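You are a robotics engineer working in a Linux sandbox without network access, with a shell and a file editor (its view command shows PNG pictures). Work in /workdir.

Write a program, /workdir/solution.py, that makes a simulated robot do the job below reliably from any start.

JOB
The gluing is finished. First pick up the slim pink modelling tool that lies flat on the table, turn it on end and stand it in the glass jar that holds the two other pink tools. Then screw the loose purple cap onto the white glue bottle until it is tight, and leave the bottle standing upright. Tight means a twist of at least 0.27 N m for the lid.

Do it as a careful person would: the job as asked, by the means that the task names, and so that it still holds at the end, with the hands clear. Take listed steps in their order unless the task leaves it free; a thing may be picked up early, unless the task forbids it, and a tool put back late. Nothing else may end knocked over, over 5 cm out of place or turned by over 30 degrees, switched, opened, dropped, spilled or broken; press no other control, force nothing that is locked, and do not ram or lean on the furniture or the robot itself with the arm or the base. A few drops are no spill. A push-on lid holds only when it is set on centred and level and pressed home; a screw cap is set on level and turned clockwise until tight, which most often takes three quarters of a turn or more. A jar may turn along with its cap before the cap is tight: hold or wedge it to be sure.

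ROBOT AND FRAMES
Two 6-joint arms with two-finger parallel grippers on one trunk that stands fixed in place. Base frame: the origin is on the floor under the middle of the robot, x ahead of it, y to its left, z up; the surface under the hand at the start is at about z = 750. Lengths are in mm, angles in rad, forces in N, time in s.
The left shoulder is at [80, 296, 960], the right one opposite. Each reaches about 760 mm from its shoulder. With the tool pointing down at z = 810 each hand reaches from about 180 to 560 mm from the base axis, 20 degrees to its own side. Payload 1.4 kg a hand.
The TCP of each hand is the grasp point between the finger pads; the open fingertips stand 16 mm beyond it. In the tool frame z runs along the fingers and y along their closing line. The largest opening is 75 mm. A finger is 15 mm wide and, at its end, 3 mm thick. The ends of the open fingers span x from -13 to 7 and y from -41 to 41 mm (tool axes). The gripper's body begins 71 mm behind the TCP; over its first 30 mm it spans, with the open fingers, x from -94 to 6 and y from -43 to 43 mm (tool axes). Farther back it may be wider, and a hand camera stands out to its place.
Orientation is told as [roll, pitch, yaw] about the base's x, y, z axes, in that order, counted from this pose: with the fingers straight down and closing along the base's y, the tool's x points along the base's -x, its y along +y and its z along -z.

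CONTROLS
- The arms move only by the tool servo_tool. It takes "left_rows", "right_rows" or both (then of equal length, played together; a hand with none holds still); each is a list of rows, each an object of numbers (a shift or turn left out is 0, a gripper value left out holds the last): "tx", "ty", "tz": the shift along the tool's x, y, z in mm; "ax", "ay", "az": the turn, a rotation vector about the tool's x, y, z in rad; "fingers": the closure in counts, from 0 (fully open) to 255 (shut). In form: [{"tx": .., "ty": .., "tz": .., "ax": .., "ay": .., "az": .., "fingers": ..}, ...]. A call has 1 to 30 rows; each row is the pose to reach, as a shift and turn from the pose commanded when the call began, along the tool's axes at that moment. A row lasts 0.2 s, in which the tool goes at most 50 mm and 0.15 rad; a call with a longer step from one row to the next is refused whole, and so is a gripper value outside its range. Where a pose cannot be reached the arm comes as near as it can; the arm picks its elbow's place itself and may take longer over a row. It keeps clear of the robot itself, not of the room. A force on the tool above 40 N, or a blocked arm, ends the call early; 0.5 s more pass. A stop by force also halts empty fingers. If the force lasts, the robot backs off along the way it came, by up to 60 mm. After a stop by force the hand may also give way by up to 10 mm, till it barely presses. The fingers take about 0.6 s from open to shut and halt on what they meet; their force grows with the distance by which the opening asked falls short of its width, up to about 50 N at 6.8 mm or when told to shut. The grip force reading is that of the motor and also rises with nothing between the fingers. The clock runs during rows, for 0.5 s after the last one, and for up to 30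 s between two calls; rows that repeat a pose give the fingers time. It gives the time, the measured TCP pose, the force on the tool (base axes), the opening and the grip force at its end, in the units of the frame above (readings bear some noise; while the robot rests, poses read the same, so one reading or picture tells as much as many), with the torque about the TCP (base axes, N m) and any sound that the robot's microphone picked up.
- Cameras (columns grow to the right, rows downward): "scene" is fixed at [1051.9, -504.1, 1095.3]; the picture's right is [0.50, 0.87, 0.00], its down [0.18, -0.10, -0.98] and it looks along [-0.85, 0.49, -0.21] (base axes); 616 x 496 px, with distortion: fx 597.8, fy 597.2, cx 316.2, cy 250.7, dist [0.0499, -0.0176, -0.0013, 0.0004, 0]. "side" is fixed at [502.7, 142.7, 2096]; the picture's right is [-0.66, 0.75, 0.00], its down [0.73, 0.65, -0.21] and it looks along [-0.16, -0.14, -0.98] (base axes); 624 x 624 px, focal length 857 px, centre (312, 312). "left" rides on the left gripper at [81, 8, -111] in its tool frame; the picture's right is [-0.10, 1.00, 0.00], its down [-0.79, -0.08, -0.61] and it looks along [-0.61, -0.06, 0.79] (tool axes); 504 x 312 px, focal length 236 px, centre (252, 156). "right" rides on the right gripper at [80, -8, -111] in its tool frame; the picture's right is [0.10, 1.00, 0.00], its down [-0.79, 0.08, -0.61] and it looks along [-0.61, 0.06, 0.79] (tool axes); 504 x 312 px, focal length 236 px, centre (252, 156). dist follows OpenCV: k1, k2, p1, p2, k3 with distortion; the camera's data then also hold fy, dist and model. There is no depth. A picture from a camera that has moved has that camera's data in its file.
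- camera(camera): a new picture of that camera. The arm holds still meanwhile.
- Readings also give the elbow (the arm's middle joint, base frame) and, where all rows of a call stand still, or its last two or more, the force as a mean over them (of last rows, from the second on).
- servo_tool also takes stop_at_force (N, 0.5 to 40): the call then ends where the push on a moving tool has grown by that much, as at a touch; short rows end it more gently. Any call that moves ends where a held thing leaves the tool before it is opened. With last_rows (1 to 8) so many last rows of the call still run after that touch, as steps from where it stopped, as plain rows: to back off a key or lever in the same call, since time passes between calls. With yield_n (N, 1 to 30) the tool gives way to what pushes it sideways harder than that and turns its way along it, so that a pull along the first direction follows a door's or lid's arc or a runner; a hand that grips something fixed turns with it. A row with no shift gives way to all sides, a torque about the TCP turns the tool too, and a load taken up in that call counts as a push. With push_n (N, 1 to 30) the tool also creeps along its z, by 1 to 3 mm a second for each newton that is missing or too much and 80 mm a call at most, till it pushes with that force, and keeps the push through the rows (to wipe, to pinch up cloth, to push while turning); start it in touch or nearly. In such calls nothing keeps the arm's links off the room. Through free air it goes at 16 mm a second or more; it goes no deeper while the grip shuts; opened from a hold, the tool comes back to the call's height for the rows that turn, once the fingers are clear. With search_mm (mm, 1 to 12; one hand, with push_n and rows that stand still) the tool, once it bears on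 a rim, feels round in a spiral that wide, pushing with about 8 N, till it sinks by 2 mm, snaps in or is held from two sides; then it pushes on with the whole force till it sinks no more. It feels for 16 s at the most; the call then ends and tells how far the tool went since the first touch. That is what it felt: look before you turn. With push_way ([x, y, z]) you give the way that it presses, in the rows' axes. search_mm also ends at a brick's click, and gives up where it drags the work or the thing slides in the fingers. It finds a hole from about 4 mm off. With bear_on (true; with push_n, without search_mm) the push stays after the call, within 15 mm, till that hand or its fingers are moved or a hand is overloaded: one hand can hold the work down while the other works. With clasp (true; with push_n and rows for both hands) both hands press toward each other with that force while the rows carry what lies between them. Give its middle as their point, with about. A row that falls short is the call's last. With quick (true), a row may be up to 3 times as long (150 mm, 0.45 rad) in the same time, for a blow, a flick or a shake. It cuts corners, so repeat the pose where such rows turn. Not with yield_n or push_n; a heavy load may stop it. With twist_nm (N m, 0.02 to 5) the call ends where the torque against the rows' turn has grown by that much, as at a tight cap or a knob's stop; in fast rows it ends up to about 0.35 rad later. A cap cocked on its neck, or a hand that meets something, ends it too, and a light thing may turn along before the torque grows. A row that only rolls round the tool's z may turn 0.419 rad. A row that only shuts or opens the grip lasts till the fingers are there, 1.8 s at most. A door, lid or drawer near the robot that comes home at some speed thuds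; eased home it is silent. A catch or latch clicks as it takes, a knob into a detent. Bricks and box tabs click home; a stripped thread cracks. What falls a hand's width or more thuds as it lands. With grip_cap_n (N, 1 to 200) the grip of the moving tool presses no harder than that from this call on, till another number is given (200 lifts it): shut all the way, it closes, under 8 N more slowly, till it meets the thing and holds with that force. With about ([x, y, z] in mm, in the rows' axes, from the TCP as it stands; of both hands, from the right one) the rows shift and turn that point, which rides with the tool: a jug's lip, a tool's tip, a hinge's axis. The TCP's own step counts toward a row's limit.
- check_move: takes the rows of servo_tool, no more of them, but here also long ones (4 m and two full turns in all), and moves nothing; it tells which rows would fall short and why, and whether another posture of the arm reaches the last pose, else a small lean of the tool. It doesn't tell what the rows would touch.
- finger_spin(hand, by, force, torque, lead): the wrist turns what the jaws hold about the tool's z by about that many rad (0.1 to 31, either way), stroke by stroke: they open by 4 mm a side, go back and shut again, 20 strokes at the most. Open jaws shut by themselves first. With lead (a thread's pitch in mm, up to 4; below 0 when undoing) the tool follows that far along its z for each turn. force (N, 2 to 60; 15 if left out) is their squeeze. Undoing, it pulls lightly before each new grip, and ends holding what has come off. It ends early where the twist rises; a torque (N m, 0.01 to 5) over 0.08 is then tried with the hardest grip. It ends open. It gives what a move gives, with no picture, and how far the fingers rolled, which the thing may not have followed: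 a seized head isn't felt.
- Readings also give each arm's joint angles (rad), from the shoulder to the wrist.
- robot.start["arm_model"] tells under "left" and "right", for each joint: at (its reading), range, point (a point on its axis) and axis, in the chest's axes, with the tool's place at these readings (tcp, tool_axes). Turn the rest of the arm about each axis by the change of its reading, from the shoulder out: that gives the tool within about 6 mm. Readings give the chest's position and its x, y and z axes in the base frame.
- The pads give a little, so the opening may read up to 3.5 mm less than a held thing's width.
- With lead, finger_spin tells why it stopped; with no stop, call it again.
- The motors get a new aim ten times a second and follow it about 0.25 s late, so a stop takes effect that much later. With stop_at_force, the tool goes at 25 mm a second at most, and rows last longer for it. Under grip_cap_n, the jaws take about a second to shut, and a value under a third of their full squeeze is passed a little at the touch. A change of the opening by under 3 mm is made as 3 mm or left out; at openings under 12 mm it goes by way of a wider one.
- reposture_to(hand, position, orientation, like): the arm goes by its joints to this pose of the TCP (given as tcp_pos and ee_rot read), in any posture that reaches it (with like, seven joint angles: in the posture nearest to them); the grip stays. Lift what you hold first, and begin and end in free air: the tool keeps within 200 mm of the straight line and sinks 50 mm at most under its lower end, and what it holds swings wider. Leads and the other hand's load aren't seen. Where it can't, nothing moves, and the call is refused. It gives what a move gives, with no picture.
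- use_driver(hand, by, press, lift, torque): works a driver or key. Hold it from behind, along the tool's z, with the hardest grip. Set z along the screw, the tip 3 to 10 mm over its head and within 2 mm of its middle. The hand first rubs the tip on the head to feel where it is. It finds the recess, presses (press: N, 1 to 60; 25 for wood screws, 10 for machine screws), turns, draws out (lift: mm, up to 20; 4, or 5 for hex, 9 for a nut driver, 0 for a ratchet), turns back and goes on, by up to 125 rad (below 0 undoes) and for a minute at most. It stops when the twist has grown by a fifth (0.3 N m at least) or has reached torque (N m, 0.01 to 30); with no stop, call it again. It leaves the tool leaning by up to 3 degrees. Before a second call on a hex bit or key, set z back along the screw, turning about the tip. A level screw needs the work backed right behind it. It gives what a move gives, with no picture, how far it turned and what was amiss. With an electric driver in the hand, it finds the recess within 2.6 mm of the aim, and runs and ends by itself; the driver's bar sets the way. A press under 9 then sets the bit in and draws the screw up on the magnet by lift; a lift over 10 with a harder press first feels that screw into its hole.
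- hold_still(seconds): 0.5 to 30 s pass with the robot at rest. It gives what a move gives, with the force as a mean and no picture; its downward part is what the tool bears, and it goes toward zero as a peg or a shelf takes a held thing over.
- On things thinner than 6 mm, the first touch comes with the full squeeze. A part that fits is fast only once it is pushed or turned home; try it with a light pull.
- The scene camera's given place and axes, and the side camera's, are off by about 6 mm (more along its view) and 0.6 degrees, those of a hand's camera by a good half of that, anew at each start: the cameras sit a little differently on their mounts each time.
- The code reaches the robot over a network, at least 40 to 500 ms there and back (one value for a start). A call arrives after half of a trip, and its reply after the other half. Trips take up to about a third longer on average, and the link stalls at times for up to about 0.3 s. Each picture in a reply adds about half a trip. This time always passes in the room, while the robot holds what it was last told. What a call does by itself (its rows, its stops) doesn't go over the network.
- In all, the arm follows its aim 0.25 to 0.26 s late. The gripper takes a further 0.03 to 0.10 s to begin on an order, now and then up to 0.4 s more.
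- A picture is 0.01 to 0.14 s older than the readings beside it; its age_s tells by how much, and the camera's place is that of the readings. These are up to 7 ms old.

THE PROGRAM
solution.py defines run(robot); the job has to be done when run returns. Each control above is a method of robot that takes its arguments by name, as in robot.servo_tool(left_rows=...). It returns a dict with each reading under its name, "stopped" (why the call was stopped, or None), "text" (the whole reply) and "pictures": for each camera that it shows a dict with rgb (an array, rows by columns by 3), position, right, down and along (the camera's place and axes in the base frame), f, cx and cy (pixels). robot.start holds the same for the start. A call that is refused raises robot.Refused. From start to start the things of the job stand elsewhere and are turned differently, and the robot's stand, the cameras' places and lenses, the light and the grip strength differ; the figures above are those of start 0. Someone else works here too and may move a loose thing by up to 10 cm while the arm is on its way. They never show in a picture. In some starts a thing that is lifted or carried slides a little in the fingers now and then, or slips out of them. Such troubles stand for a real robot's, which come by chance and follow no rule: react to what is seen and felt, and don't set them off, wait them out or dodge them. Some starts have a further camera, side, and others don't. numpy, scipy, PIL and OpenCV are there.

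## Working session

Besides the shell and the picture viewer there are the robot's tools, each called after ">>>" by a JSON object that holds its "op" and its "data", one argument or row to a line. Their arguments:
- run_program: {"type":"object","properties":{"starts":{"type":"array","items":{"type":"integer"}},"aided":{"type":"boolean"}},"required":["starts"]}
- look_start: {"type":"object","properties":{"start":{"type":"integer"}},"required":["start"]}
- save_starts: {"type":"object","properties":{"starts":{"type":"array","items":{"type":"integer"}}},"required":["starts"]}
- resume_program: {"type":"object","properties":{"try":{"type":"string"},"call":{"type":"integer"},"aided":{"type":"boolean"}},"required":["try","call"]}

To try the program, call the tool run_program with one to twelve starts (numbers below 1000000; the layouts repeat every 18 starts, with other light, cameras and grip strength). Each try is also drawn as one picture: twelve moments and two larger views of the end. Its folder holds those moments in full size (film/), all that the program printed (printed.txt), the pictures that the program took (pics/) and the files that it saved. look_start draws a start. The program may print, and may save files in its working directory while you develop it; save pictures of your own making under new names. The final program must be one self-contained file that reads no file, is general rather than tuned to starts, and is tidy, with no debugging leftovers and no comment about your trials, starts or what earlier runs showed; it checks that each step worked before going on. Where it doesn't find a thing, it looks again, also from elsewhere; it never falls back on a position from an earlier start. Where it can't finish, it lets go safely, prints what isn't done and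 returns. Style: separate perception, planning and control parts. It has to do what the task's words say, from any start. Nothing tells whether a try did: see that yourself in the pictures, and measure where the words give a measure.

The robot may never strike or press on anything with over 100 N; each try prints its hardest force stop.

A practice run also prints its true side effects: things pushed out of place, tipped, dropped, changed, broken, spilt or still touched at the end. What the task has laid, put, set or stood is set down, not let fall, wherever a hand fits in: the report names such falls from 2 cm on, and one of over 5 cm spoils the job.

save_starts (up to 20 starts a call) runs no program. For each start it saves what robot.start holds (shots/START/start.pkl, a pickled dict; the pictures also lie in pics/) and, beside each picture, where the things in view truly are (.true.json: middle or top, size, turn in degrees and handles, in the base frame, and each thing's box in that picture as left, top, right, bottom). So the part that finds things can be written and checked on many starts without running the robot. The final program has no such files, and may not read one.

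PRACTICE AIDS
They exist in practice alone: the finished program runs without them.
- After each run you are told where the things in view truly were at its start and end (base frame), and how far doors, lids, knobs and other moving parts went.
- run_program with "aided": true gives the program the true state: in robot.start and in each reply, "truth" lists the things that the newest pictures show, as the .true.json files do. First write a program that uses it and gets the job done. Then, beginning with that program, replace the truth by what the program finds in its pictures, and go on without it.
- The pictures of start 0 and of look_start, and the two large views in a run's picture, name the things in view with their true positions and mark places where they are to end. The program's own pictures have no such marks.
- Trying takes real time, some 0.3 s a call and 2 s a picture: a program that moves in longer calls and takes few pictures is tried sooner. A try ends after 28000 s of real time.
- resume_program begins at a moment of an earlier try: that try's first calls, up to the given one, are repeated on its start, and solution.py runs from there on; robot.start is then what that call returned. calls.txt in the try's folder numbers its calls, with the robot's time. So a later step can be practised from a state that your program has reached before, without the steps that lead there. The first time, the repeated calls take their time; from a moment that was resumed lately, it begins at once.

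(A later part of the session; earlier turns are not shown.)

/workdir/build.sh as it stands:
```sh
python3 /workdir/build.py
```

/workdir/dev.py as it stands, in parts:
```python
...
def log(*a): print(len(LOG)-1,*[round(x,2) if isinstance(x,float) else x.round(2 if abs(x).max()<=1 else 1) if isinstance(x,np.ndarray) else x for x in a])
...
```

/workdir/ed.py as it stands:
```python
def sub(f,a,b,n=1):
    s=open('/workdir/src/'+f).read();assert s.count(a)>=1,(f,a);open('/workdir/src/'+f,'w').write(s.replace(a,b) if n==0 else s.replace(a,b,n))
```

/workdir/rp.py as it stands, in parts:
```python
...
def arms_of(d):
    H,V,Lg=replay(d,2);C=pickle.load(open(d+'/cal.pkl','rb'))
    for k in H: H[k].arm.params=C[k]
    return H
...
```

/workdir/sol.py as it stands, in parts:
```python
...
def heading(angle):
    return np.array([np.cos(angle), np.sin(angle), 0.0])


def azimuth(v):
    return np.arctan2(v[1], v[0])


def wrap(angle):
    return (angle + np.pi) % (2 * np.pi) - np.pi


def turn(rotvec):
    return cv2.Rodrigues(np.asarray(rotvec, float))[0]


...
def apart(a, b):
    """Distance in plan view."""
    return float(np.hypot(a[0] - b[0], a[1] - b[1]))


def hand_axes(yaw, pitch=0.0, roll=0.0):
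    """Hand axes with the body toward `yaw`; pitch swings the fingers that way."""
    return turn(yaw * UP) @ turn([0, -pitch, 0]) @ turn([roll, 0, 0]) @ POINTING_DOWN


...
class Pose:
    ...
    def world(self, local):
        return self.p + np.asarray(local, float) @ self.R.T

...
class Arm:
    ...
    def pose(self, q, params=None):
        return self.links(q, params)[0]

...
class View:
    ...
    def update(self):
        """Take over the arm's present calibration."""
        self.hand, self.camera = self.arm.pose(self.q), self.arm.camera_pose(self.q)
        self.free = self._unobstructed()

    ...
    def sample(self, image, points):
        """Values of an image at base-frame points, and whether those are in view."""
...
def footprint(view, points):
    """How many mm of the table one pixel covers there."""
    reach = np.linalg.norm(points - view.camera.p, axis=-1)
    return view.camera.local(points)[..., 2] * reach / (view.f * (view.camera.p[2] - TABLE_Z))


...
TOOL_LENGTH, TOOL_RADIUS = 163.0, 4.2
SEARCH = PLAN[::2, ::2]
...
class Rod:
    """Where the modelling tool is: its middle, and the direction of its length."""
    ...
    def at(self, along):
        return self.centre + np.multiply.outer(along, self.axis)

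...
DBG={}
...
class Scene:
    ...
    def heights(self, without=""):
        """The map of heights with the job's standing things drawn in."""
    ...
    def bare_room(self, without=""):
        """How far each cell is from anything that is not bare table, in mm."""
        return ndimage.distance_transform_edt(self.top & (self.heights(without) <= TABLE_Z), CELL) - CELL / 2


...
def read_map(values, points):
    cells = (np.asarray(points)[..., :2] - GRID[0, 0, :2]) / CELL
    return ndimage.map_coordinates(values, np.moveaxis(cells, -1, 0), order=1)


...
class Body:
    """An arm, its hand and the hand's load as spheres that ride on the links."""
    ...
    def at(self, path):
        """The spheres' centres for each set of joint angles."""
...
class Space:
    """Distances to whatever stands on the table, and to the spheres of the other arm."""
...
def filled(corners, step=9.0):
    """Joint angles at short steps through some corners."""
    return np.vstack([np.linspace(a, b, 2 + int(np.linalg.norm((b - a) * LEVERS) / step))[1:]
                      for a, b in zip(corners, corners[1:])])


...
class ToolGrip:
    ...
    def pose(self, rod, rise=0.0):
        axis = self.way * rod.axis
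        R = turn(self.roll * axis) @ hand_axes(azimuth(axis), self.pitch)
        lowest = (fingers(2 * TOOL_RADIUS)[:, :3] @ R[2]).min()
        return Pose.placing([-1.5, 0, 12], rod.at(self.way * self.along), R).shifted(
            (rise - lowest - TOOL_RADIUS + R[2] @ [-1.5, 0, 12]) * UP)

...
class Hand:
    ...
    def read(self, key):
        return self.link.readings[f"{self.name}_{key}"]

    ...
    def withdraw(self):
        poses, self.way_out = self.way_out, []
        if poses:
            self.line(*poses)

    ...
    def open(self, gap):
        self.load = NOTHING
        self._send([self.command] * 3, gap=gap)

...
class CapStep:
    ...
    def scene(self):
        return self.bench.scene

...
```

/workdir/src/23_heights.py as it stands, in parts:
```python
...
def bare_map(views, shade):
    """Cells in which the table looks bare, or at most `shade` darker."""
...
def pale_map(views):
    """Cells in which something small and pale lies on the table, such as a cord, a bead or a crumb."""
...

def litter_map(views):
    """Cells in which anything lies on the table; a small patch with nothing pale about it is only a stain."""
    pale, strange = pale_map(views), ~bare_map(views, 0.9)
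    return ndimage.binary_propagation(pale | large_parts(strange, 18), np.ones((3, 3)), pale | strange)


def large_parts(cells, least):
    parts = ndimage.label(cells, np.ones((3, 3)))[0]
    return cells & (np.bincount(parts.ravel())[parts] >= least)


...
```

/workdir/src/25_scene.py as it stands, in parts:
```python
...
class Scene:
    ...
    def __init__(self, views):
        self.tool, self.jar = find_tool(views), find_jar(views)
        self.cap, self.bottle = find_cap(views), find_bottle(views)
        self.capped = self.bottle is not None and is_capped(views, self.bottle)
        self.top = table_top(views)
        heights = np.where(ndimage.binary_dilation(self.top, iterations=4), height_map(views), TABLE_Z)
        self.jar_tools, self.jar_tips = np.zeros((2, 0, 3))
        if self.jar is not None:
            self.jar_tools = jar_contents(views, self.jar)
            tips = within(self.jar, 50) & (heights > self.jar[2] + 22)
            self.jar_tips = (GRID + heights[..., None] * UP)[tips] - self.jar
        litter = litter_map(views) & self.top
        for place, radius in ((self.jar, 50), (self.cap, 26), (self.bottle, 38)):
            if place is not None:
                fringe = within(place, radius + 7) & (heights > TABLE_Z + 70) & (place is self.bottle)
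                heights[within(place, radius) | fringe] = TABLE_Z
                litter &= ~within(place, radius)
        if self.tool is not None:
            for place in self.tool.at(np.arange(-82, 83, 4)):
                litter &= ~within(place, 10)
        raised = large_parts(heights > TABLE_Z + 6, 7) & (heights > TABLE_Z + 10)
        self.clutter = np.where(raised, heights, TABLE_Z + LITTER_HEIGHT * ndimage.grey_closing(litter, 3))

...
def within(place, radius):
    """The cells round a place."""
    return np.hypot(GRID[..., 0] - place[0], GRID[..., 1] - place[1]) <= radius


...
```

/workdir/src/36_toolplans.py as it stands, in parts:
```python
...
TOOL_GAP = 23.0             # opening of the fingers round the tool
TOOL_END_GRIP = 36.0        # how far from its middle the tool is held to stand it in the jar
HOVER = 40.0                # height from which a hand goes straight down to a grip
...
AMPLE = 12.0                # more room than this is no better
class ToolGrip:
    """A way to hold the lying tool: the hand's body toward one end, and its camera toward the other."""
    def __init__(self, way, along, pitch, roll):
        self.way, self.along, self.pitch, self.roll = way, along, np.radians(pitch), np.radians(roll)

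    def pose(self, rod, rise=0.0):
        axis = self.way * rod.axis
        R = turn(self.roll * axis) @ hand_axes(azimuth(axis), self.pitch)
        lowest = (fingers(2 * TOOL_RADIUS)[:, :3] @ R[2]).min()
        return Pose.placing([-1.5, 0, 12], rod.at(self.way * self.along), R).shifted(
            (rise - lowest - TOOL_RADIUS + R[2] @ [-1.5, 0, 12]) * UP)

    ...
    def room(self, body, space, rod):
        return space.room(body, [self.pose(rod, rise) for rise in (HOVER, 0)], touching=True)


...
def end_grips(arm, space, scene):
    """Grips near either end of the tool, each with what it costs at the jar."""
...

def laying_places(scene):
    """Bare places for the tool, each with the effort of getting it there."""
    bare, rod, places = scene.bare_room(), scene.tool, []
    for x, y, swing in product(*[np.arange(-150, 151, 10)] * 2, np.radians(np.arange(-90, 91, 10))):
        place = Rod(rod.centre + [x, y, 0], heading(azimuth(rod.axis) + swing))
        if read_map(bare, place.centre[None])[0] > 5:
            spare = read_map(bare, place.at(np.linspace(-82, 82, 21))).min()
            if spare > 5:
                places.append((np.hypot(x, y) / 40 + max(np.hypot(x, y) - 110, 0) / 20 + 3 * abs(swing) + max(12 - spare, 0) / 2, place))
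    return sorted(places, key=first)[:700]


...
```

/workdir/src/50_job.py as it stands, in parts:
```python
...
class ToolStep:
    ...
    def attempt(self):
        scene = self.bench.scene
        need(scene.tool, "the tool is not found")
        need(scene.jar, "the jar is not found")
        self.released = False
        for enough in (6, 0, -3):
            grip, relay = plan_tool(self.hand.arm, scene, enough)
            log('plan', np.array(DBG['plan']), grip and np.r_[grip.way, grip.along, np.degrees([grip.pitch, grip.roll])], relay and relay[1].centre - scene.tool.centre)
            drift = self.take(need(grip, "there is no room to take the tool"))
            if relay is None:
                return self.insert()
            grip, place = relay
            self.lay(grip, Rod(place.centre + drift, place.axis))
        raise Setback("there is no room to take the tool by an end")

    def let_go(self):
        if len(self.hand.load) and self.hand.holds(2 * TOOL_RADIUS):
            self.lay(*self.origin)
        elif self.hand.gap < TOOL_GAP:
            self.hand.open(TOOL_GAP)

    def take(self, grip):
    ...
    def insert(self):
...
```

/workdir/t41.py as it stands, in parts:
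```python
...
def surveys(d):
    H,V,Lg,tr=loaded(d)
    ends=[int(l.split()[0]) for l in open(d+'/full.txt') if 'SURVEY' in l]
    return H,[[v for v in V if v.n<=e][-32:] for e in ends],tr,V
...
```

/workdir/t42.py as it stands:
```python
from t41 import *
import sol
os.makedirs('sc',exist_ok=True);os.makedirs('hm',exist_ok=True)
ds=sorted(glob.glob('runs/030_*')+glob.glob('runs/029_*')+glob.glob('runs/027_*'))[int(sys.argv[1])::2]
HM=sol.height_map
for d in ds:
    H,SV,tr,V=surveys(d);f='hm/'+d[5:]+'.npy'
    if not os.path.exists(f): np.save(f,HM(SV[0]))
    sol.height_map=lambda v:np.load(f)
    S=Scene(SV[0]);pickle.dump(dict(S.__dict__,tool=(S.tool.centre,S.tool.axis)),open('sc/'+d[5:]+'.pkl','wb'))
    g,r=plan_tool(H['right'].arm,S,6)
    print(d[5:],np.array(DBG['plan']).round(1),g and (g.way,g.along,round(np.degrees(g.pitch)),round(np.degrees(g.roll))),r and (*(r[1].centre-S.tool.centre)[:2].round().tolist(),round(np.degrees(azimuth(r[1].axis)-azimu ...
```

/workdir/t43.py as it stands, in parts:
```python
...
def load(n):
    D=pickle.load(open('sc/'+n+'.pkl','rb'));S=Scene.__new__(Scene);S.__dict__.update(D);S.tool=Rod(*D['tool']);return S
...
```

```bash
cd /workdir && cat > /tmp/edit.py <<'EOF'
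import sys;sys.path.insert(0,'/workdir')
from ed import sub
s=open('src/36_toolplans.py').read();a=s.index('def laying_places')
open('src/36_toolplans.py','w').write(s[:a]+'''def middle_grips():
    """Grips that only serve to move the tool, each with a cost for how awkward it is."""
    rolls = (0, -6, 6, -12, 12, -20, 20, -28, 28)
    return [(abs(along) / 25 + abs(pitch) / 8 + roll ** 2 / 75, ToolGrip(way, along, pitch, roll))
            for way, along, pitch, roll in product((1, -1), range(-36, 25, 6), (-10, 0, 10, 20, 30, 45), rolls)]


def laying_places(scene, rods, shifts, swings):
    """Bare places for the tool, shifted and swung (in degrees) from some rods, each with what it costs."""
    bare, places = scene.bare_room(), []
    for rod, x, y, swing in product(rods, shifts, shifts, np.radians(swings)):
        place = Rod(rod.centre + [x, y, 0], heading(azimuth(rod.axis) + swing))
        spare = read_map(bare, place.at(np.linspace(-82, 82, 42))).min()
        if spare > 5:
            way, turned = apart(place.centre, scene.tool.centre), wrap(azimuth(place.axis) - azimuth(scene.tool.axis))
            places.append((way / 40 + max(way - 110, 0) / 20 + 3 * abs(turned) + 0.7 * max(AMPLE - spare, 0), place))
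    return sorted(places, key=first)[:600]


def plan_tool(arm, scene, enough):
    """The grip to take; and, if the tool cannot be taken by an end where it lies, how and where to lay it down."""
    space, taking_body, laying_body = Space(scene.heights()), Body(arm, TOOL_GAP), Body(arm, LAYING_GAP)
    ends = end_grips(arm, space, scene)

    def rate(grips, rod, body=taking_body):
        return [(min(grip.room(body, space, rod), AMPLE) - cost, grip) for cost, grip in grips]

    def best(grips, rod, body=taking_body):
        return max(rate(grips, rod, body), key=first, default=(-999.0, None))

    def best_places(count, *search):
        return sorted(((best(ends, place)[0] - cost - max(apart(place.centre, arm.chain.base) - 500, 0) / 15, place)
                       for cost, place in laying_places(scene, *search)), key=first)[-count:]

    plans = [(*best(ends, scene.tool), None)]
    if plans[0][0] < enough:
        takes = sorted(rate(middle_grips(), scene.tool), key=first)[-25:]
        rough = best_places(20, [scene.tool], range(-150, 151, 10), range(-90, 91, 10))
        places = rough + best_places(30, [place for _, place in rough], (-4, 0, 4), (-4, 0, 4))
        for (worth, place), (taking, grip) in product(places, takes):
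            lays = [(abs(roll) / 8, ToolGrip(grip.way, grip.along, grip.pitch, roll)) for roll in (0, -6, 6, -12, 12)]
            laying, lay = best(lays, place, laying_body)
            marks = [worth, taking, laying]
            plans.append((min(marks) + np.mean(marks) / 4, grip, (lay, place)))
            DBG[id(plans[-1][2])] = marks
    worth, grip, relay = max(plans, key=first)
    DBG['plan'] = plans[0][0], worth, *DBG.get(id(relay),[])
    return (grip, relay) if worth > -4 else (None, None)
''')
sub('36_toolplans.py','self.way, self.along, self.pitch, self.roll = way, along, np.radians(pitch), np.radians(roll)','self.way, self.along, self.pitch, self.roll = way, along, pitch, roll      # both angles in degrees')
sub('36_toolplans.py','R = turn(self.roll * axis) @ hand_axes(azimuth(axis), self.pitch)','R = turn(np.radians(self.roll) * axis) @ hand_axes(azimuth(axis), np.radians(self.pitch))')
sub('36_toolplans.py','TOOL_END_GRIP =','LAYING_GAP = 17.0           # and to let go of it on the table\nTOOL_END_GRIP =')
sub('50_job.py','''        hand.open(TOOL_GAP)
        hand.withdraw()''','''        hand.open(LAYING_GAP)
        hand.withdraw()''')
sub('50_job.py','np.degrees([grip.pitch, grip.roll])], relay and relay[1].centre - scene.tool.centre)','grip.pitch, grip.roll], relay and np.r_[(relay[1].centre - scene.tool.centre)[:2], np.degrees(azimuth(relay[1].axis) - azimuth(scene.tool.axis))])')
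EOF
python3 /tmp/edit.py; sh build.sh
cat > t45.py <<'E'
from t43 import *
import glob,copy
for f in sorted(glob.glob('sc/*.pkl'))[int(sys.argv[1])::2]:
    n=f[3:-4];S=load(n);arm=arms_of('runs/'+n)['right'].arm;t=time.process_time();g,r=plan_tool(arm,S,6);t=time.process_time()-t;P=np.array(DBG['plan']).round(1);x=''
    if r:
        S2=copy.copy(S);S2.tool=r[1];g2,r2=plan_tool(arm,S2,0);x=(g2.way,g2.pitch,g2.roll,'room',round(g2.room(Body(arm,TOOL_GAP),Space(S.heights()),r[1]),1),'spare',round(float(read_map(S.bare_room(),r[1].at(np.linspace(-82,82,42))).min()),1))
    print(n,P,g and (g.way,g.along,g.pitch,g.roll),r and (*(r[1].centre-S.tool.centre)[:2].round().tolist(),round(np.degrees(azimuth(r[1].axis)-azimuth(S.tool.axis)))),*x,'%ds'%t,flush=True)
E
(OMP_NUM_THREADS=1 python3 t45.py 0 > /tmp/o0 2>&1 & OMP_NUM_THREADS=1 python3 t45.py 1 > /tmp/o1 2>&1; wait; cat /tmp/o0 /tmp/o1 | sed 's/  */ /g')
```

```text
027_start21 [-16.2 7.6 5.9 8.8 6.5] (1, -36, 10, -6) (-14.0, 30.0, 14) -1 -3 0 room 7.8 spare 12.0 17s
027_start23 [-1.1 -0.1 -0.6 4.8 1.2] (1, -30, 20, -6) (-20.0, -70.0, 0) 1 -9 -12 room 5.8 spare 8.2 12s
027_start26 [-26.4 4.7 5.5 5.6 3.5] (1, -18, 10, -12) (-24.0, -80.0, 0) 1 -9 -6 room 11.2 spare 10.6 15s
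027_start33 [-0.7 4.9 3. 8.8 11.2] (1, -36, 10, -6) (-30.0, -54.0, 0) 1 -3 0 room 5.8 spare 12.9 17s
029_start100 [-17.5 0.1 -1.5 9.1 12. ] (1, -30, 10, -6) (-120.0, 110.0, -90) -1 -14 -12 room 15.0 spare 19.5 11s
029_start102 [0.1 4.8 3.4 7.1 5.9] (1, -18, 20, -6) (-20.0, -74.0, -4) 1 -3 -6 room 11.9 spare 7.1 16s
029_start104 [-32.6 3.6 1.7 8.8 12. ] (1, -36, 10, -6) (-80.0, 100.0, -90) -1 -14 -12 room 13.0 spare 13.5 12s
029_start106 [-27.1 4.1 2.7 5.9 8.1] (1, -36, 30, 0) (-10.0, 30.0, 10) -1 -9 12 room 8.0 spare 9.8 14s
029_start108 [-18.6 8. 6.1 8.8 8.1] (1, -36, 10, -6) (-14.0, 26.0, 10) -1 -3 0 room 7.7 spare 11.5 15s
029_start112 [-5.7 2.3 0.5 8.8 12. ] (1, -36, 10, -6) (-100.0, 100.0, -90) -1 -14 -12 room 13.0 spare 11.7 13s
030_start105 [0.7 7.9 6.3 7.5 6.5] (1, -18, 20, -6) (-20.0, -74.0, -4) 1 -3 -6 room 12.9 spare 8.4 13s
030_start111 [-3.5 4.6 3.4 6.5 4. ] (1, -18, 20, -12) (-20.0, -80.0, 0) 1 -3 -6 room 12.3 spare 7.2 16s
030_start115 [-2.8 7.5 5.9 6.8 6.9] (1, -36, 30, 0) (-14.0, 30.0, 10) -1 -9 0 room 7.5 spare 11.7 15s
030_start117 [-29.6 5.7 4.4 5.9 5.4] (1, -18, 20, -6) (-20.0, -74.0, 0) 1 -9 -12 room 10.4 spare 8.3 14s
027_start22 [-4.5 4.7 3.8 8.8 3.4] (1, -36, 10, -6) (-14.0, 34.0, 16) -1 -9 6 room 8.1 spare 10.1 14s
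027_start25 [1.3 4.5 3. 7.6 6.8] (1, -36, 20, -6) (-14.0, 30.0, 10) -1 -9 6 room 6.4 spare 10.2 14s
027_start28 [-17.5 4. 2.8 4.7 6.7] (1, -12, 20, -6) (-24.0, -74.0, 4) 1 -9 -12 room 10.6 spare 6.1 12s
027_start8 [-24.2 6.5 4.9 7.9 5.5] (1, -24, 20, -6) (-24.0, -70.0, 0) 1 -9 0 room 8.0 spare 11.4 14s
029_start101 [-37.4 6.4 4.4 9. 10.5] (1, -24, 10, -6) (-24.0, -66.0, 0) 1 -3 0 room 9.1 spare 11.1 14s
029_start103 [-32.1 6.3 4.4 8.4 10.3] (1, -24, 10, -6) (-24.0, -66.0, 0) 1 -3 0 room 8.3 spare 11.2 13s
029_start105 [-2. 5.7 4. 5.6 10.5] (1, -36, 10, -6) (-30.0, -54.0, 0) 1 -3 0 room 5.7 spare 13.8 13s
029_start107 [-12.1 6.7 5. 7.6 7.3] (1, -36, 20, -6) (-14.0, 30.0, 10) -1 -9 0 room 7.1 spare 10.9 14s
029_start109 [-24.5 3.4 1.5 8.8 12. ] (1, -36, 10, -6) (-90.0, 100.0, -80) -1 -3 -6 room 11.7 spare 14.3 14s
029_start113 [-2.8 -0.3 -1. 0.2 9.9] (1, -18, 10, -6) (-14.0, 0.0, 0) -1 -9 6 room 1.2 spare 12.4 13s
030_start110 [-22.5 3.6 1.7 8.8 12. ] (1, -36, 10, -6) (-80.0, 100.0, -90) -1 -14 -12 room 13.0 spare 13.4 13s
030_start114 [-22.8 7.5 5.7 5.8 10.5] (1, -24, 10, -12) (-24.0, -64.0, 4) 1 -3 0 room 8.4 spare 11.8 14s
030_start116 [-26.4 3.6 1.7 8.8 12. ] (1, -36, 10, -6) (-80.0, 100.0, -90) -1 -9 -12 room 16.8 spare 13.9 14s
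030_start118 [-18.6 6.1 4.3 7.1 11.2] (1, -24, 10, -6) (-24.0, -64.0, 0) 1 -3 -12 room 10.6 spare 12.6 12s
```

```bash
cd /workdir && cat > t46.py <<'E'
from rp import *
import glob,re
for d in sorted(glob.glob('runs/029_*')+glob.glob('runs/030_*')):
    L=pickle.load(open(d+'/log.pkl','rb'));T=open(d+'/full.txt').read();H=arms_of(d);h=H['right']
    def tool(n):
        for t in L[n][2].get('truth',[]):
            if t['name']=='spoon modelling tool': return np.r_[t['centre'][:2],t['yaw']]
    def P(n):
        h.link.readings.update(L[n][2]);return h.pose.world([-1.5,0,12])
    for m in list(re.finditer(r'(\d+) down \[(.*?)\].*\n(\d+) closed',T))[:2]:
        n=int(m[3]);a,b=tool(n-1),tool(n);e=np.array(m[2].split(),float);c=max(k for k in range(n) if L[k][0]=='camera')
        if a is None or b is None: continue
        tgt=P(n-1)-e
        print(d[9:],'shift',(b-a)[0],' '.join('%.1f,%.1f'%tuple((P(k)-tgt)[[0,2]]) for k in range(c+1,n+1)))
E
OMP_NUM_THREADS=1 python3 t46.py
```

```text
start100 shift 0.0 -1.0,6.3 0.5,11.0 0.2,-1.2 0.3,-1.2 0.2,-2.6
start100 shift 2.0 1.4,12.0 -0.5,7.1 -0.5,7.1 -1.5,9.1 3.3,14.9 0.8,-1.2 1.5,-1.4 1.4,-3.1
start101 shift 1.0 1.0,9.2 -0.1,-0.9 -0.5,-1.0 -0.4,-1.7
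start101 shift 4.0 0.4,10.7 -0.5,-0.1 0.1,-0.4 1.8,-1.9
start102 shift 0.0 0.2,9.0 -0.9,-3.6 -0.8,-4.1 -1.0,-4.4 0.9,-5.1
start102 shift 2.0 0.2,10.2 -0.8,-3.8 -0.2,-4.0 -1.0,-4.1 1.1,-4.9
start103 shift -1.0 1.4,9.9 -0.1,9.0 0.3,-1.2 0.5,-1.4 -0.7,-2.1
start103 shift 2.0 1.5,12.3 -2.0,7.8 -1.3,8.6 -0.9,7.2 -0.2,9.9 0.5,0.7 0.6,-0.5 2.1,-1.3
start104 shift 0.0 1.5,9.5 -1.5,-0.1 -0.7,-0.4 0.9,-1.2
start104 shift -3.0 0.1,8.3 0.2,10.8 0.1,-0.2 -0.3,-0.1 -2.1,-1.6
start105 shift 1.0 -1.6,6.7 -2.1,8.4 1.3,11.1 0.4,9.1 -2.7,8.4 0.6,-0.9 1.2,-1.6 1.5,-1.7
start105 shift 4.0 3.2,13.9 -0.6,7.3 -1.4,6.4 0.4,11.0 1.2,0.8 3.5,-0.7 3.3,-1.0 3.4,-1.3
start106 shift 1.0 -2.5,8.8 -2.1,6.8 -0.3,8.8 -1.9,-3.4 3.1,-3.7 2.3,-5.8 2.1,-5.9 1.4,-6.7
start106 shift 4.0 -1.1,6.7 -0.8,7.2 -0.2,12.6 0.1,10.0 -0.1,-0.7 -0.2,-3.1 2.8,-4.2 3.5,-4.0
start107 shift 1.0 0.1,11.4 -1.7,8.6 0.8,10.2 -0.5,-1.7 0.3,-3.7 0.6,-3.7 1.6,-5.0
start107 shift -2.0 -0.6,9.1 -2.5,-3.5 -2.6,-3.5 -3.2,-4.2
start108 shift -2.0 -0.6,8.6 -0.8,8.7 -0.0,8.9 -1.2,9.4 -1.0,-2.1 -0.5,-2.3 -0.6,-3.2
start108 shift 3.0 0.4,8.9 0.4,-0.4 0.6,-0.6 3.2,-1.2
start109 shift 1.0 0.0,11.0 -0.0,-2.8 -0.8,-3.1 0.8,-2.7
start109 shift -1.0 -0.9,9.4 -0.7,8.9 -1.6,-2.2 -1.8,-2.2 -1.8,-3.7
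start112 shift -2.0 -1.2,9.3 -1.6,8.4 -0.2,9.9 -1.0,-3.1 1.0,-4.5 0.8,-4.7 1.3,-6.0
start112 shift -1.0 -0.7,9.6 3.1,-2.6 2.1,-3.6 0.5,-5.2
start113 shift 0.0 0.9,11.8 1.7,12.8 -0.3,10.5 -0.2,-4.9 0.6,-6.6 0.6,-6.7 1.0,-7.6
start113 shift -3.0 -1.2,9.8 0.5,-1.4 0.9,-3.3 0.7,-6.6 0.5,-6.8 0.1,-8.2
start105 shift -2.0 -0.6,8.1 -1.7,9.0 1.5,9.3 0.7,9.4 -3.3,7.1 -0.3,-2.3 -0.3,-2.6 -1.7,-3.3
start105 shift -1.0 -0.5,10.5 3.2,8.0 4.4,7.8 11.9,8.1
start110 shift 0.0 1.0,9.5 0.4,-2.2 -0.3,-2.5 1.0,-3.4
start110 shift -2.0 -0.2,10.0 -0.6,-2.7 -0.7,-2.7 -1.0,-3.4
start111 shift -2.0 -0.1,9.8 -0.9,-4.1 -1.1,-4.3 -1.2,-4.6 -2.0,-5.4
start111 shift 2.0 -1.2,8.1 -1.6,8.0 0.8,11.7 0.8,10.6 -1.7,-3.4 -1.2,-3.8 -1.5,-4.0 1.4,-4.6
start114 shift 1.0 3.1,10.3 -5.7,6.5 0.2,9.5 -2.5,-2.6 1.5,-3.5 2.4,-3.1
start114 shift -2.0 -0.7,9.0 -1.2,-3.7 -1.2,-3.8 -1.1,-3.9 -1.5,-5.6
start115 shift 0.0 -0.3,8.3 -0.3,8.3 0.0,10.9 -0.7,-2.8 -0.4,-3.0 1.2,-3.5
start115 shift 4.0 -3.1,7.2 -0.9,8.0 -1.5,7.3 -0.4,11.3 -0.7,-1.6 2.7,-1.8 4.0,-2.6
start116 shift 0.0 1.7,11.4 -0.8,9.0 -0.0,-3.5 0.0,-3.7 1.7,-4.7
start116 shift 1.0 -2.2,7.1 1.8,11.1 0.3,10.2 -0.1,-1.9 1.4,-2.4 1.9,-3.7
start117 shift -1.0 -1.8,7.5 -0.1,8.0 0.7,10.4 -1.0,-2.1 -1.8,-2.1 -0.2,-3.6
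start117 shift -1.0 -1.2,9.1 -1.0,8.7 0.2,8.7 -0.0,9.1 -0.0,-1.4 -0.1,-2.4 0.1,-3.6
start118 shift -1.0 -0.2,9.2 -0.6,7.9 -2.0,6.2 0.3,10.6 -0.0,-1.8 0.0,-2.3 0.8,-2.8
start118 shift -1.0 -1.9,9.2 -0.7,8.1 -3.1,4.6 1.5,12.4 -1.7,8.1 -0.2,-0.6 -0.2,-1.5 -0.5,-3.1
```

```bash
cd /workdir && cat > t47.py <<'E'
from t41 import *
from t43 import load
for f in sorted(glob.glob('sc/*.pkl')):
    n=f[3:-4];S=load(n);H,SV,tr,V=surveys('runs/'+n);views=SV[0]
    samples = [view.sample(np.float32(view.tint @ [-0.33, 0.67, 1]), SEARCH) for view in views]
    hidden = [~seen | (footprint(view, SEARCH) > 3) for view, (_, seen) in zip(views, samples)]
    blue = np.ma.median(np.ma.array([values for values, _ in samples], mask=hidden), 0).filled(0);med=ndimage.median_filter(blue,17);T=blue-med
    lab,k=ndimage.label(T>0.17,np.ones((3,3)));out=[]
    for i in range(1,k+1):
        m=lab==i
        if m.sum()>12: continue
        c=np.unravel_index(np.where(m,T,0).argmax(),T.shape);p=SEARCH[c]-S.tool.centre
        if -45<p[0]<22 and -170<p[1]<75 and not (p[0]<-35 and p[1]>-30) or -110<p[0]<-10 and 85<p[1]<230: out.append('(%d,%d)%d:%.2f/%.2f'%(p[0],p[1],m.sum(),T[c],blue[c]))
    print(n[4:],*out,flush=True)
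E
OMP_NUM_THREADS=1 python3 t47.py
```

```text
start21 (-43,-35)7:0.23/0.26 (-40,-50)2:0.18/0.24 (-30,66)11:0.80/0.62 (-20,-115)4:0.51/0.57
start22 (-40,-153)2:0.19/0.30 (-18,-116)7:0.72/0.81
start23 (-108,225)6:0.23/-0.09 (-73,180)1:0.20/0.08 (-33,-167)1:0.19/0.46 (-18,-117)9:0.53/0.59
start25 (-30,64)12:0.87/0.72 (-17,-118)7:0.65/0.72
start26 (-41,-42)1:0.18/0.20 (-29,64)11:0.84/0.60 (-19,-117)6:0.61/0.66
start28 (-44,-143)3:0.20/0.30 (-19,-116)6:0.79/0.84
start33 (-78,177)1:0.18/-0.05 (-35,-167)1:0.18/0.43 (-30,65)12:0.99/0.84 (-20,-117)6:0.65/0.81
start8 (-20,-116)8:0.59/0.62
start100 (-105,216)1:0.18/-0.18 (-30,66)12:0.89/0.76 (-20,-116)7:0.63/0.68 (-12,226)2:0.26/0.18
start101 (-18,-118)7:0.73/0.75 (-10,203)1:0.19/0.02
start102 (-109,228)1:0.19/-0.13 (-39,-48)2:0.18/0.23 (-29,66)11:0.93/0.71 (-19,-116)5:0.64/0.73
start103 (-102,217)4:0.18/-0.19 (-49,222)1:0.18/0.45 (-39,-47)5:0.20/0.24 (-42,-35)4:0.23/0.26 (-42,222)1:0.17/0.52 (-29,64)9:0.88/0.75 (-19,-117)6:0.77/0.80
start104 (-20,-115)5:0.68/0.71
start105 (-41,-155)3:0.23/0.53 (-39,-50)3:0.18/0.24 (-34,-165)3:0.22/0.45 (-36,-160)1:0.24/0.49 (-29,64)11:0.96/0.79 (-19,-117)7:0.76/0.86
start106 (-20,-117)6:0.60/0.65
start107 (-41,-37)11:0.21/0.29 (-38,-49)2:0.19/0.32 (-18,-117)6:0.59/0.75
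start108 (-39,-48)1:0.17/0.18 (-19,-118)6:0.60/0.60
start109 (-38,-53)2:0.20/0.23 (-30,64)9:0.98/0.78 (-28,224)1:0.20/0.08 (-18,-118)5:0.57/0.64
start112 (-39,-153)6:0.22/0.32 (-39,-46)2:0.18/0.23 (-19,-116)6:0.67/0.75 (-14,53)1:0.18/-0.02
start113 (-108,211)1:0.17/-0.16 (-35,-168)1:0.18/0.54 (-18,-116)8:0.62/0.70
start105 (-44,-154)2:0.20/0.55 (-39,-54)1:0.18/0.25 (-39,-49)3:0.18/0.25 (-34,-164)3:0.25/0.48 (-29,65)11:1.00/0.82 (-19,-117)5:0.80/0.90
start110 (-18,-116)9:0.66/0.69
start111 (-42,-36)6:0.22/0.26 (-40,-48)3:0.18/0.26 (-20,-118)4:0.61/0.73
start114 (-38,-52)1:0.17/0.21 (-18,-117)5:0.59/0.64
start115 (-17,-116)8:0.73/0.80
start116 (-30,66)12:0.91/0.62 (-20,-116)6:0.60/0.63
start117 (-42,-31)3:0.20/0.19 (-37,-54)3:0.20/0.22 (-40,-41)4:0.19/0.20 (-30,65)9:0.99/0.83 (-17,-116)5:0.78/0.79
start118 (-57,167)1:0.20/0.14 (-57,172)1:0.20/0.14 (-42,-32)1:0.18/0.20 (-30,65)12:0.82/0.68 (-20,-114)5:0.61/0.65
```

```bash
cd /workdir && cat > /tmp/edit.py <<'EOF'
import sys;sys.path.insert(0,'/workdir')
from ed import sub
sub('23_heights.py','''def litter_map(views):
    """Cells in which anything lies on the table; a small patch with nothing pale about it is only a stain."""
    pale, strange = pale_map(views), ~bare_map(views, 0.9)
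    return ndimage.binary_propagation(pale | large_parts(strange, 18), np.ones((3, 3)), pale | strange)
''','''def litter_map(views, cells):
    """Those of some cells in which anything lies; a small patch with nothing pale about it is only a stain."""
    pale, strange = cells & pale_map(views), cells & ~bare_map(views, 0.9)
    litter = ndimage.binary_propagation(pale | large_parts(strange, 18), np.ones((3, 3)), pale | strange)
    return ndimage.grey_closing(litter, 3) & cells
''')
sub('25_scene.py','litter = litter_map(views) & self.top','rest = self.top.copy()')
sub('25_scene.py','litter &= ~within(place, radius)','rest &= ~within(place, radius)')
sub('25_scene.py','litter &= ~within(place, 10)','rest &= ~within(place, 10)')
sub('25_scene.py','ndimage.grey_closing(litter, 3))','litter_map(views, rest))')
sub('36_toolplans.py','''each with what it costs."""
    bare, places''','''as (effort, room, place)."""
    bare, places''')
sub('36_toolplans.py','''        spare = read_map(bare, place.at(np.linspace(-82, 82, 42))).min()
        if spare > 5:''','''        room = read_map(bare, place.at(np.linspace(-80, 80, 41))).min() - TOOL_RADIUS
        if room > 2:''')
sub('36_toolplans.py','''3 * abs(turned) + 0.7 * max(AMPLE - spare, 0), place))
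    return sorted(places, key=first)[:600]''','''3 * abs(turned), room, place))
    return sorted(places, key=lambda row: row[0] - min(row[1], AMPLE))[:600]''')
sub('36_toolplans.py','''        return sorted(((best(ends, place)[0] - cost - max(apart(place.centre, arm.chain.base) - 500, 0) / 15, place)
                       for cost, place in laying_places(scene, *search)), key=first)[-count:]
''','''        rated = []
        for effort, room, place in laying_places(scene, *search):
            stretch = max(apart(place.centre, arm.chain.base) - 500, 0) / 15
            rated.append((min(room, best(ends, place)[0]) - effort - stretch, place))
        return sorted(rated, key=first)[-count:]
''')
EOF
python3 /tmp/edit.py; sh build.sh
sed -i 's/^    g,r=plan_tool(H.*$/    continue/' t42.py
(for k in 0 1; do (OMP_NUM_THREADS=1 python3 t42.py $k > /tmp/o$k 2>&1) & done; wait; cat /tmp/o0 /tmp/o1;  for k in 0 1; do (OMP_NUM_THREADS=1 python3 t45.py $k > /tmp/o$k 2>&1) & done; wait; cat /tmp/o0 /tmp/o1 | sed 's/  */ /g')
```

```text
027_start21 [-16.2 7.6 5.9 8.8 6.5] (1, -36, 10, -6) (-14.0, 30.0, 14) -1 -3 0 room 7.8 spare 12.0 15s
027_start23 [-1.1 3.4 1.9 7.6 9.4] (1, -36, 10, -6) (-14.0, 20.0, 6) -1 -9 0 room 5.1 spare 9.7 11s
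027_start26 [-26.4 6.1 4.5 8. 6.4] (1, -18, 20, -6) (-24.0, -76.0, 0) 1 -3 0 room 11.2 spare 10.6 14s
027_start33 [-0.7 4.9 3. 8.8 11.2] (1, -36, 10, -6) (-30.0, -54.0, 0) 1 -3 0 room 5.8 spare 12.9 15s
029_start100 [-17.5 4.1 3. 4.2 5.8] (1, -18, 20, -6) (-24.0, -74.0, 0) 1 -9 -12 room 6.6 spare 9.2 10s
029_start102 [0.1 4.8 3.5 7.6 5.1] (1, -36, 20, -6) (-16.0, 30.0, 6) -1 -9 0 room 4.6 spare 9.8 14s
029_start104 [-32.6 5.5 4.3 5.4 4.8] (1, -18, 10, -12) (-24.0, -76.0, 0) 1 -9 0 room 6.3 spare 10.3 13s
029_start106 [-27.1 4.9 3.5 5.9 8.1] (1, -36, 30, 0) (-10.0, 30.0, 10) -1 -9 12 room 8.0 spare 9.8 13s
029_start108 [-18.6 7.9 6. 8.8 8.1] (1, -36, 10, -6) (-14.0, 26.0, 10) -1 -3 0 room 7.7 spare 11.5 13s
029_start112 [-5.7 3.1 2.7 8.3 2. ] (1, -30, 20, 0) (-14.0, 36.0, 16) -1 -9 0 room 5.0 spare 8.9 12s
030_start105 [ 0.7 7.4 5.3 9.5 10.5] (1, -36, 0, -6) (-10.0, 0.0, 0) -1 -3 6 room 6.6 spare 10.2 10s
030_start111 [-3.5 5.8 4.1 6.8 8.9] (1, -36, 30, 0) (-14.0, 30.0, 10) -1 -3 6 room 8.6 spare 11.0 13s
030_start115 [-2.8 7.7 6. 6.8 6.9] (1, -36, 30, 0) (-14.0, 30.0, 10) -1 -9 0 room 7.5 spare 11.7 12s
030_start117 [-29.6 5.8 4.3 5.9 6.9] (1, -18, 20, -6) (-24.0, -70.0, 0) 1 -9 -6 room 8.1 spare 9.4 10s
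027_start22 [-4.5 5.1 3.8 6.3 5.3] (1, -24, 20, -6) (-24.0, -70.0, 0) 1 -9 -6 room 8.2 spare 8.2 13s
027_start25 [1.3 5.9 4.1 8.8 9.3] (1, -36, 10, -6) (-10.0, 4.0, 0) -1 -9 6 room 5.1 spare 8.0 14s
027_start28 [-17.5 4. 2.1 8.6 11.2] (1, -24, 10, -6) (-20.0, -60.0, 0) 1 -3 -12 room 7.8 spare 7.0 11s
027_start8 [-24.2 6.9 5.3 7.9 5.5] (1, -24, 20, -6) (-24.0, -70.0, 0) 1 -9 0 room 8.0 spare 11.4 13s
029_start101 [-37.4 7.1 5.1 9. 10.5] (1, -24, 10, -6) (-24.0, -66.0, 0) 1 -3 0 room 9.1 spare 11.1 13s
029_start103 [-32.1 6.9 5. 8.4 10.3] (1, -24, 10, -6) (-24.0, -66.0, 0) 1 -3 0 room 8.3 spare 11.2 13s
029_start105 [-2. 5.7 4. 7.6 9. ] (1, -36, 20, -6) (-30.0, -56.0, -4) 1 -3 -6 room 6.7 spare 10.7 12s
029_start107 [-12.1 7. 5.3 7.6 7.3] (1, -36, 20, -6) (-14.0, 30.0, 10) -1 -9 0 room 7.1 spare 10.9 13s
029_start109 [-24.5 3.9 2.6 6.3 6.6] (1, -18, 20, -6) (-24.0, -74.0, 0) 1 -3 -12 room 6.6 spare 10.7 12s
029_start113 [-2.8 1.6 1. 1. 5.4] (1, -24, 20, 0) (-14.0, 20.0, 6) -1 -9 0 room 3.6 spare 7.8 10s
030_start110 [-22.5 4.3 2.9 5.9 7.2] (1, -24, 20, -6) (-24.0, -66.0, 4) 1 -9 -12 room 7.5 spare 9.0 12s
030_start114 [-22.8 7.5 5.7 5.8 10.5] (1, -24, 10, -12) (-24.0, -64.0, 4) 1 -3 0 room 8.4 spare 11.8 12s
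030_start116 [-26.4 6.3 5.2 8.8 4.8] (1, -36, 10, -6) (-14.0, 30.0, 14) -1 -9 12 room 8.3 spare 10.0 11s
030_start118 [-18.6 6.4 4.9 7.1 6.6] (1, -24, 10, -6) (-24.0, -70.0, 0) 1 -3 -6 room 10.6 spare 11.0 9s
```

```bash
cd /workdir && grep -ho "'tool': \[[^]]*\]" runs/0{27,29,30}_*/full.txt | tr -d "'[],' " | sed 's/tool://; s/0\./ /g' | tr '\n' ';'; echo; grep -ho "'capped bottle': \[[^]]*\]" runs/030_*/full.txt; grep -c ' dab ' runs/030_*/full.txt; grep -h "Setback" runs/0{27,29,30}_*/full.txt | cut -c1-90 | sort | uniq -c; sed -n 1,30p runs/030_start105/full.txt | cut -c1-200
```

```text
 94 96 96 97 96 95 94; 96 96 95 96 96 95 89; 96 96 96 97 91; 97 97 96 97 81; 96 95 96 95 88; 95 97 96 97 92; 96 97 97 96 89; 96 97 96 96 89; 96 96 96 97 85; 96 95 96 97 9; 97 97 97 97 86; 95 94 96 96 97 97 97 96 92; 97 97 97 97 88; 95 96 96 97 95 96 9; 97 95 94 96 95 96 89; 97 96 97 97 9; 95 95 97 96 9; 97 96 97 97 81; 96 96 96 91 9; 96 97 96 96 96 97 91; 96 96 91 92 94 94 88; 97 96 97 96 88; 97 97 97 97 78; 96 97 97 96 91 83 76 79 77 74 75 77 81 71 85 77 87 76; 97 97 97 96 89; 97 97 96 95 87; 95 96 96 96 88; 96 97 97 97 9;
'capped bottle': [0.21, 0.2, 0.2, 0.22, 0.38, 0.38]
'capped bottle': [0.35, 0.38, 0.5, 0.47, 0.73, 0.72]
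'capped bottle': [0.37, 0.41, 0.43, 0.39, 0.6, 0.66]
'capped bottle': [0.32, 0.33, 0.35, 0.35, 0.75, 0.75]
'capped bottle': [0.32, 0.33, 0.33, 0.32, 0.75, 0.75]
'capped bottle': [0.42, 0.45, 0.5, 0.45, 0.76, 0.74]
'capped bottle': [0.46, 0.45, 0.55, 0.53, 0.74, 0.74]
runs/030_start105/full.txt:12
runs/030_start110/full.txt:22
runs/030_start111/full.txt:6
runs/030_start114/full.txt:0
runs/030_start115/full.txt:1
runs/030_start116/full.txt:2
runs/030_start117/full.txt:7
runs/030_start118/full.txt:11
      1 Setback: the cap does not go over the neck
      1 Setback: the cap is not in the left hand
      2 Setback: the left arm stopped: out of reach
      3 Setback: the left arm stopped: stopped in row 7 (left hand): the held thing left the tool;
      1 Setback: the left arm was stopped in row 2 (left hand): the held thing left the tool; the 
      1 Setback: the left arm was stopped in row 5 (left hand): the held thing left the tool; the 
      2 Setback: the left arm was stopped in row 7 (left hand): the held thing left the tool; the 
      1 Setback: the right arm stopped: stopped in row 6 (right hand): the held thing left the too
      1 Setback: the right arm stopped: stopped in row 8 (right hand): the held thing left the too
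      1 Setback: the right arm was stopped in row 2 (right hand): the held thing left the tool; th
      3 Setback: the right arm was stopped in row 6 (right hand): the held thing left the tool; th
      2 Setback: the right arm was stopped in row 7 (right hand): the held thing left the tool; th
      1 Setback: the tool is not in the right hand
      8 Setback: the tool is not seen where it should be
68 SURVEY [ 507.  -152.9  754.2] [546.7 -40.8 862.3] [427.6   8.4 750. ] [471.7  88.6 902. ] False 735 [0.16 0.03 0.11 0.02 0.65 0.3  0.96]
68 plan [ 1.  11.3  8.9  9.5 10.2] [  1. -36.   0.  -6.] [-20. -70.   0.]
79 down [-0.3 -0.6 -2.6] [0.6, 0.8, 4.3]
80 closed 7.9 [-1.6 -1.  -3.2]
Setback: the right arm was stopped in row 7 (right hand): the held thing left the tool; the commanded pose is now the measured one
151 SURVEY [ 459.6 -175.7  754.2] [546.6 -40.1 862.4] [427.5   8.6 750. ] [471.6  88.7 902.3] False 734 [0.16 0.03 0.11 0.02 0.65 0.27 0.91]
151 plan [12. 12.] [  1.  36. -14.   0.] None
159 down [4.4 0.4 7.8] [-2.6, -0.9, 6.6]
160 closed 0.0 [11.6  3.1  8.1]
Setback: the tool is not in the right hand
230 SURVEY [ 459.4 -177.3  754.2] [547.  -40.7 862. ] [427.4   8.6 750. ] [471.4  88.5 902.3] False 736 [0.17 0.03 0.11 0.02 0.66 0.26 0.93]
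230 plan [12. 12.] [  1.  36. -14.   0.] None
237 down [ 3.2 -1.8  7.6] [0.6, -0.2, 4.9]
238 closed 8.4 [-0.4 -3.1 -1.2]
239 insertion room 26.82
247 errors [ 1.9 -0.3  1.7] [ 1.  -1.   1.7] [ 0.1 -0.3  1.3]
251 in [ 1.4  0.5 -4.7] [-0.6, -0.8, 2.7]
321 SURVEY None [546.8 -41.5 862.6] [427.5   8.3 750. ] [471.6  88.8 902.1] False 642 [0.16 0.05 0.1  0.02 0.29 0.25 0.63]
321 pick [   0.  -85. -140.]
328 cap [430.9   6.  750. ]
333 cap [432.4   7.3 750. ]
340 taken -1.77 28.8 [ 0.8 -0.  18.5]
346 over [ 4.2  0.6 18.5] [473.1  87.2 901.2] glu[462,91,826]y-135t0 lid[439,75,918]y33t0
353 rim [ 6.3 -3.7 10.1]
354 dab [0. 0. 0.] [ 4.  -2.8  0.7]
355 dab [1.2 0.  0. ] [ 4.4 -2.3  0.9]
356 dab [0.6 1.  0. ] [ 4.7 -2.4  0.8]
357 dab [-0.6  1.   0. ] [ 4.  -1.3  0.9]
358 dab [-1.2  0.   0. ] [ 3.9 -2.8  0.4]
359 dab [-0.6 -1.   0. ] [ 4.  -2.7  0.4]
```

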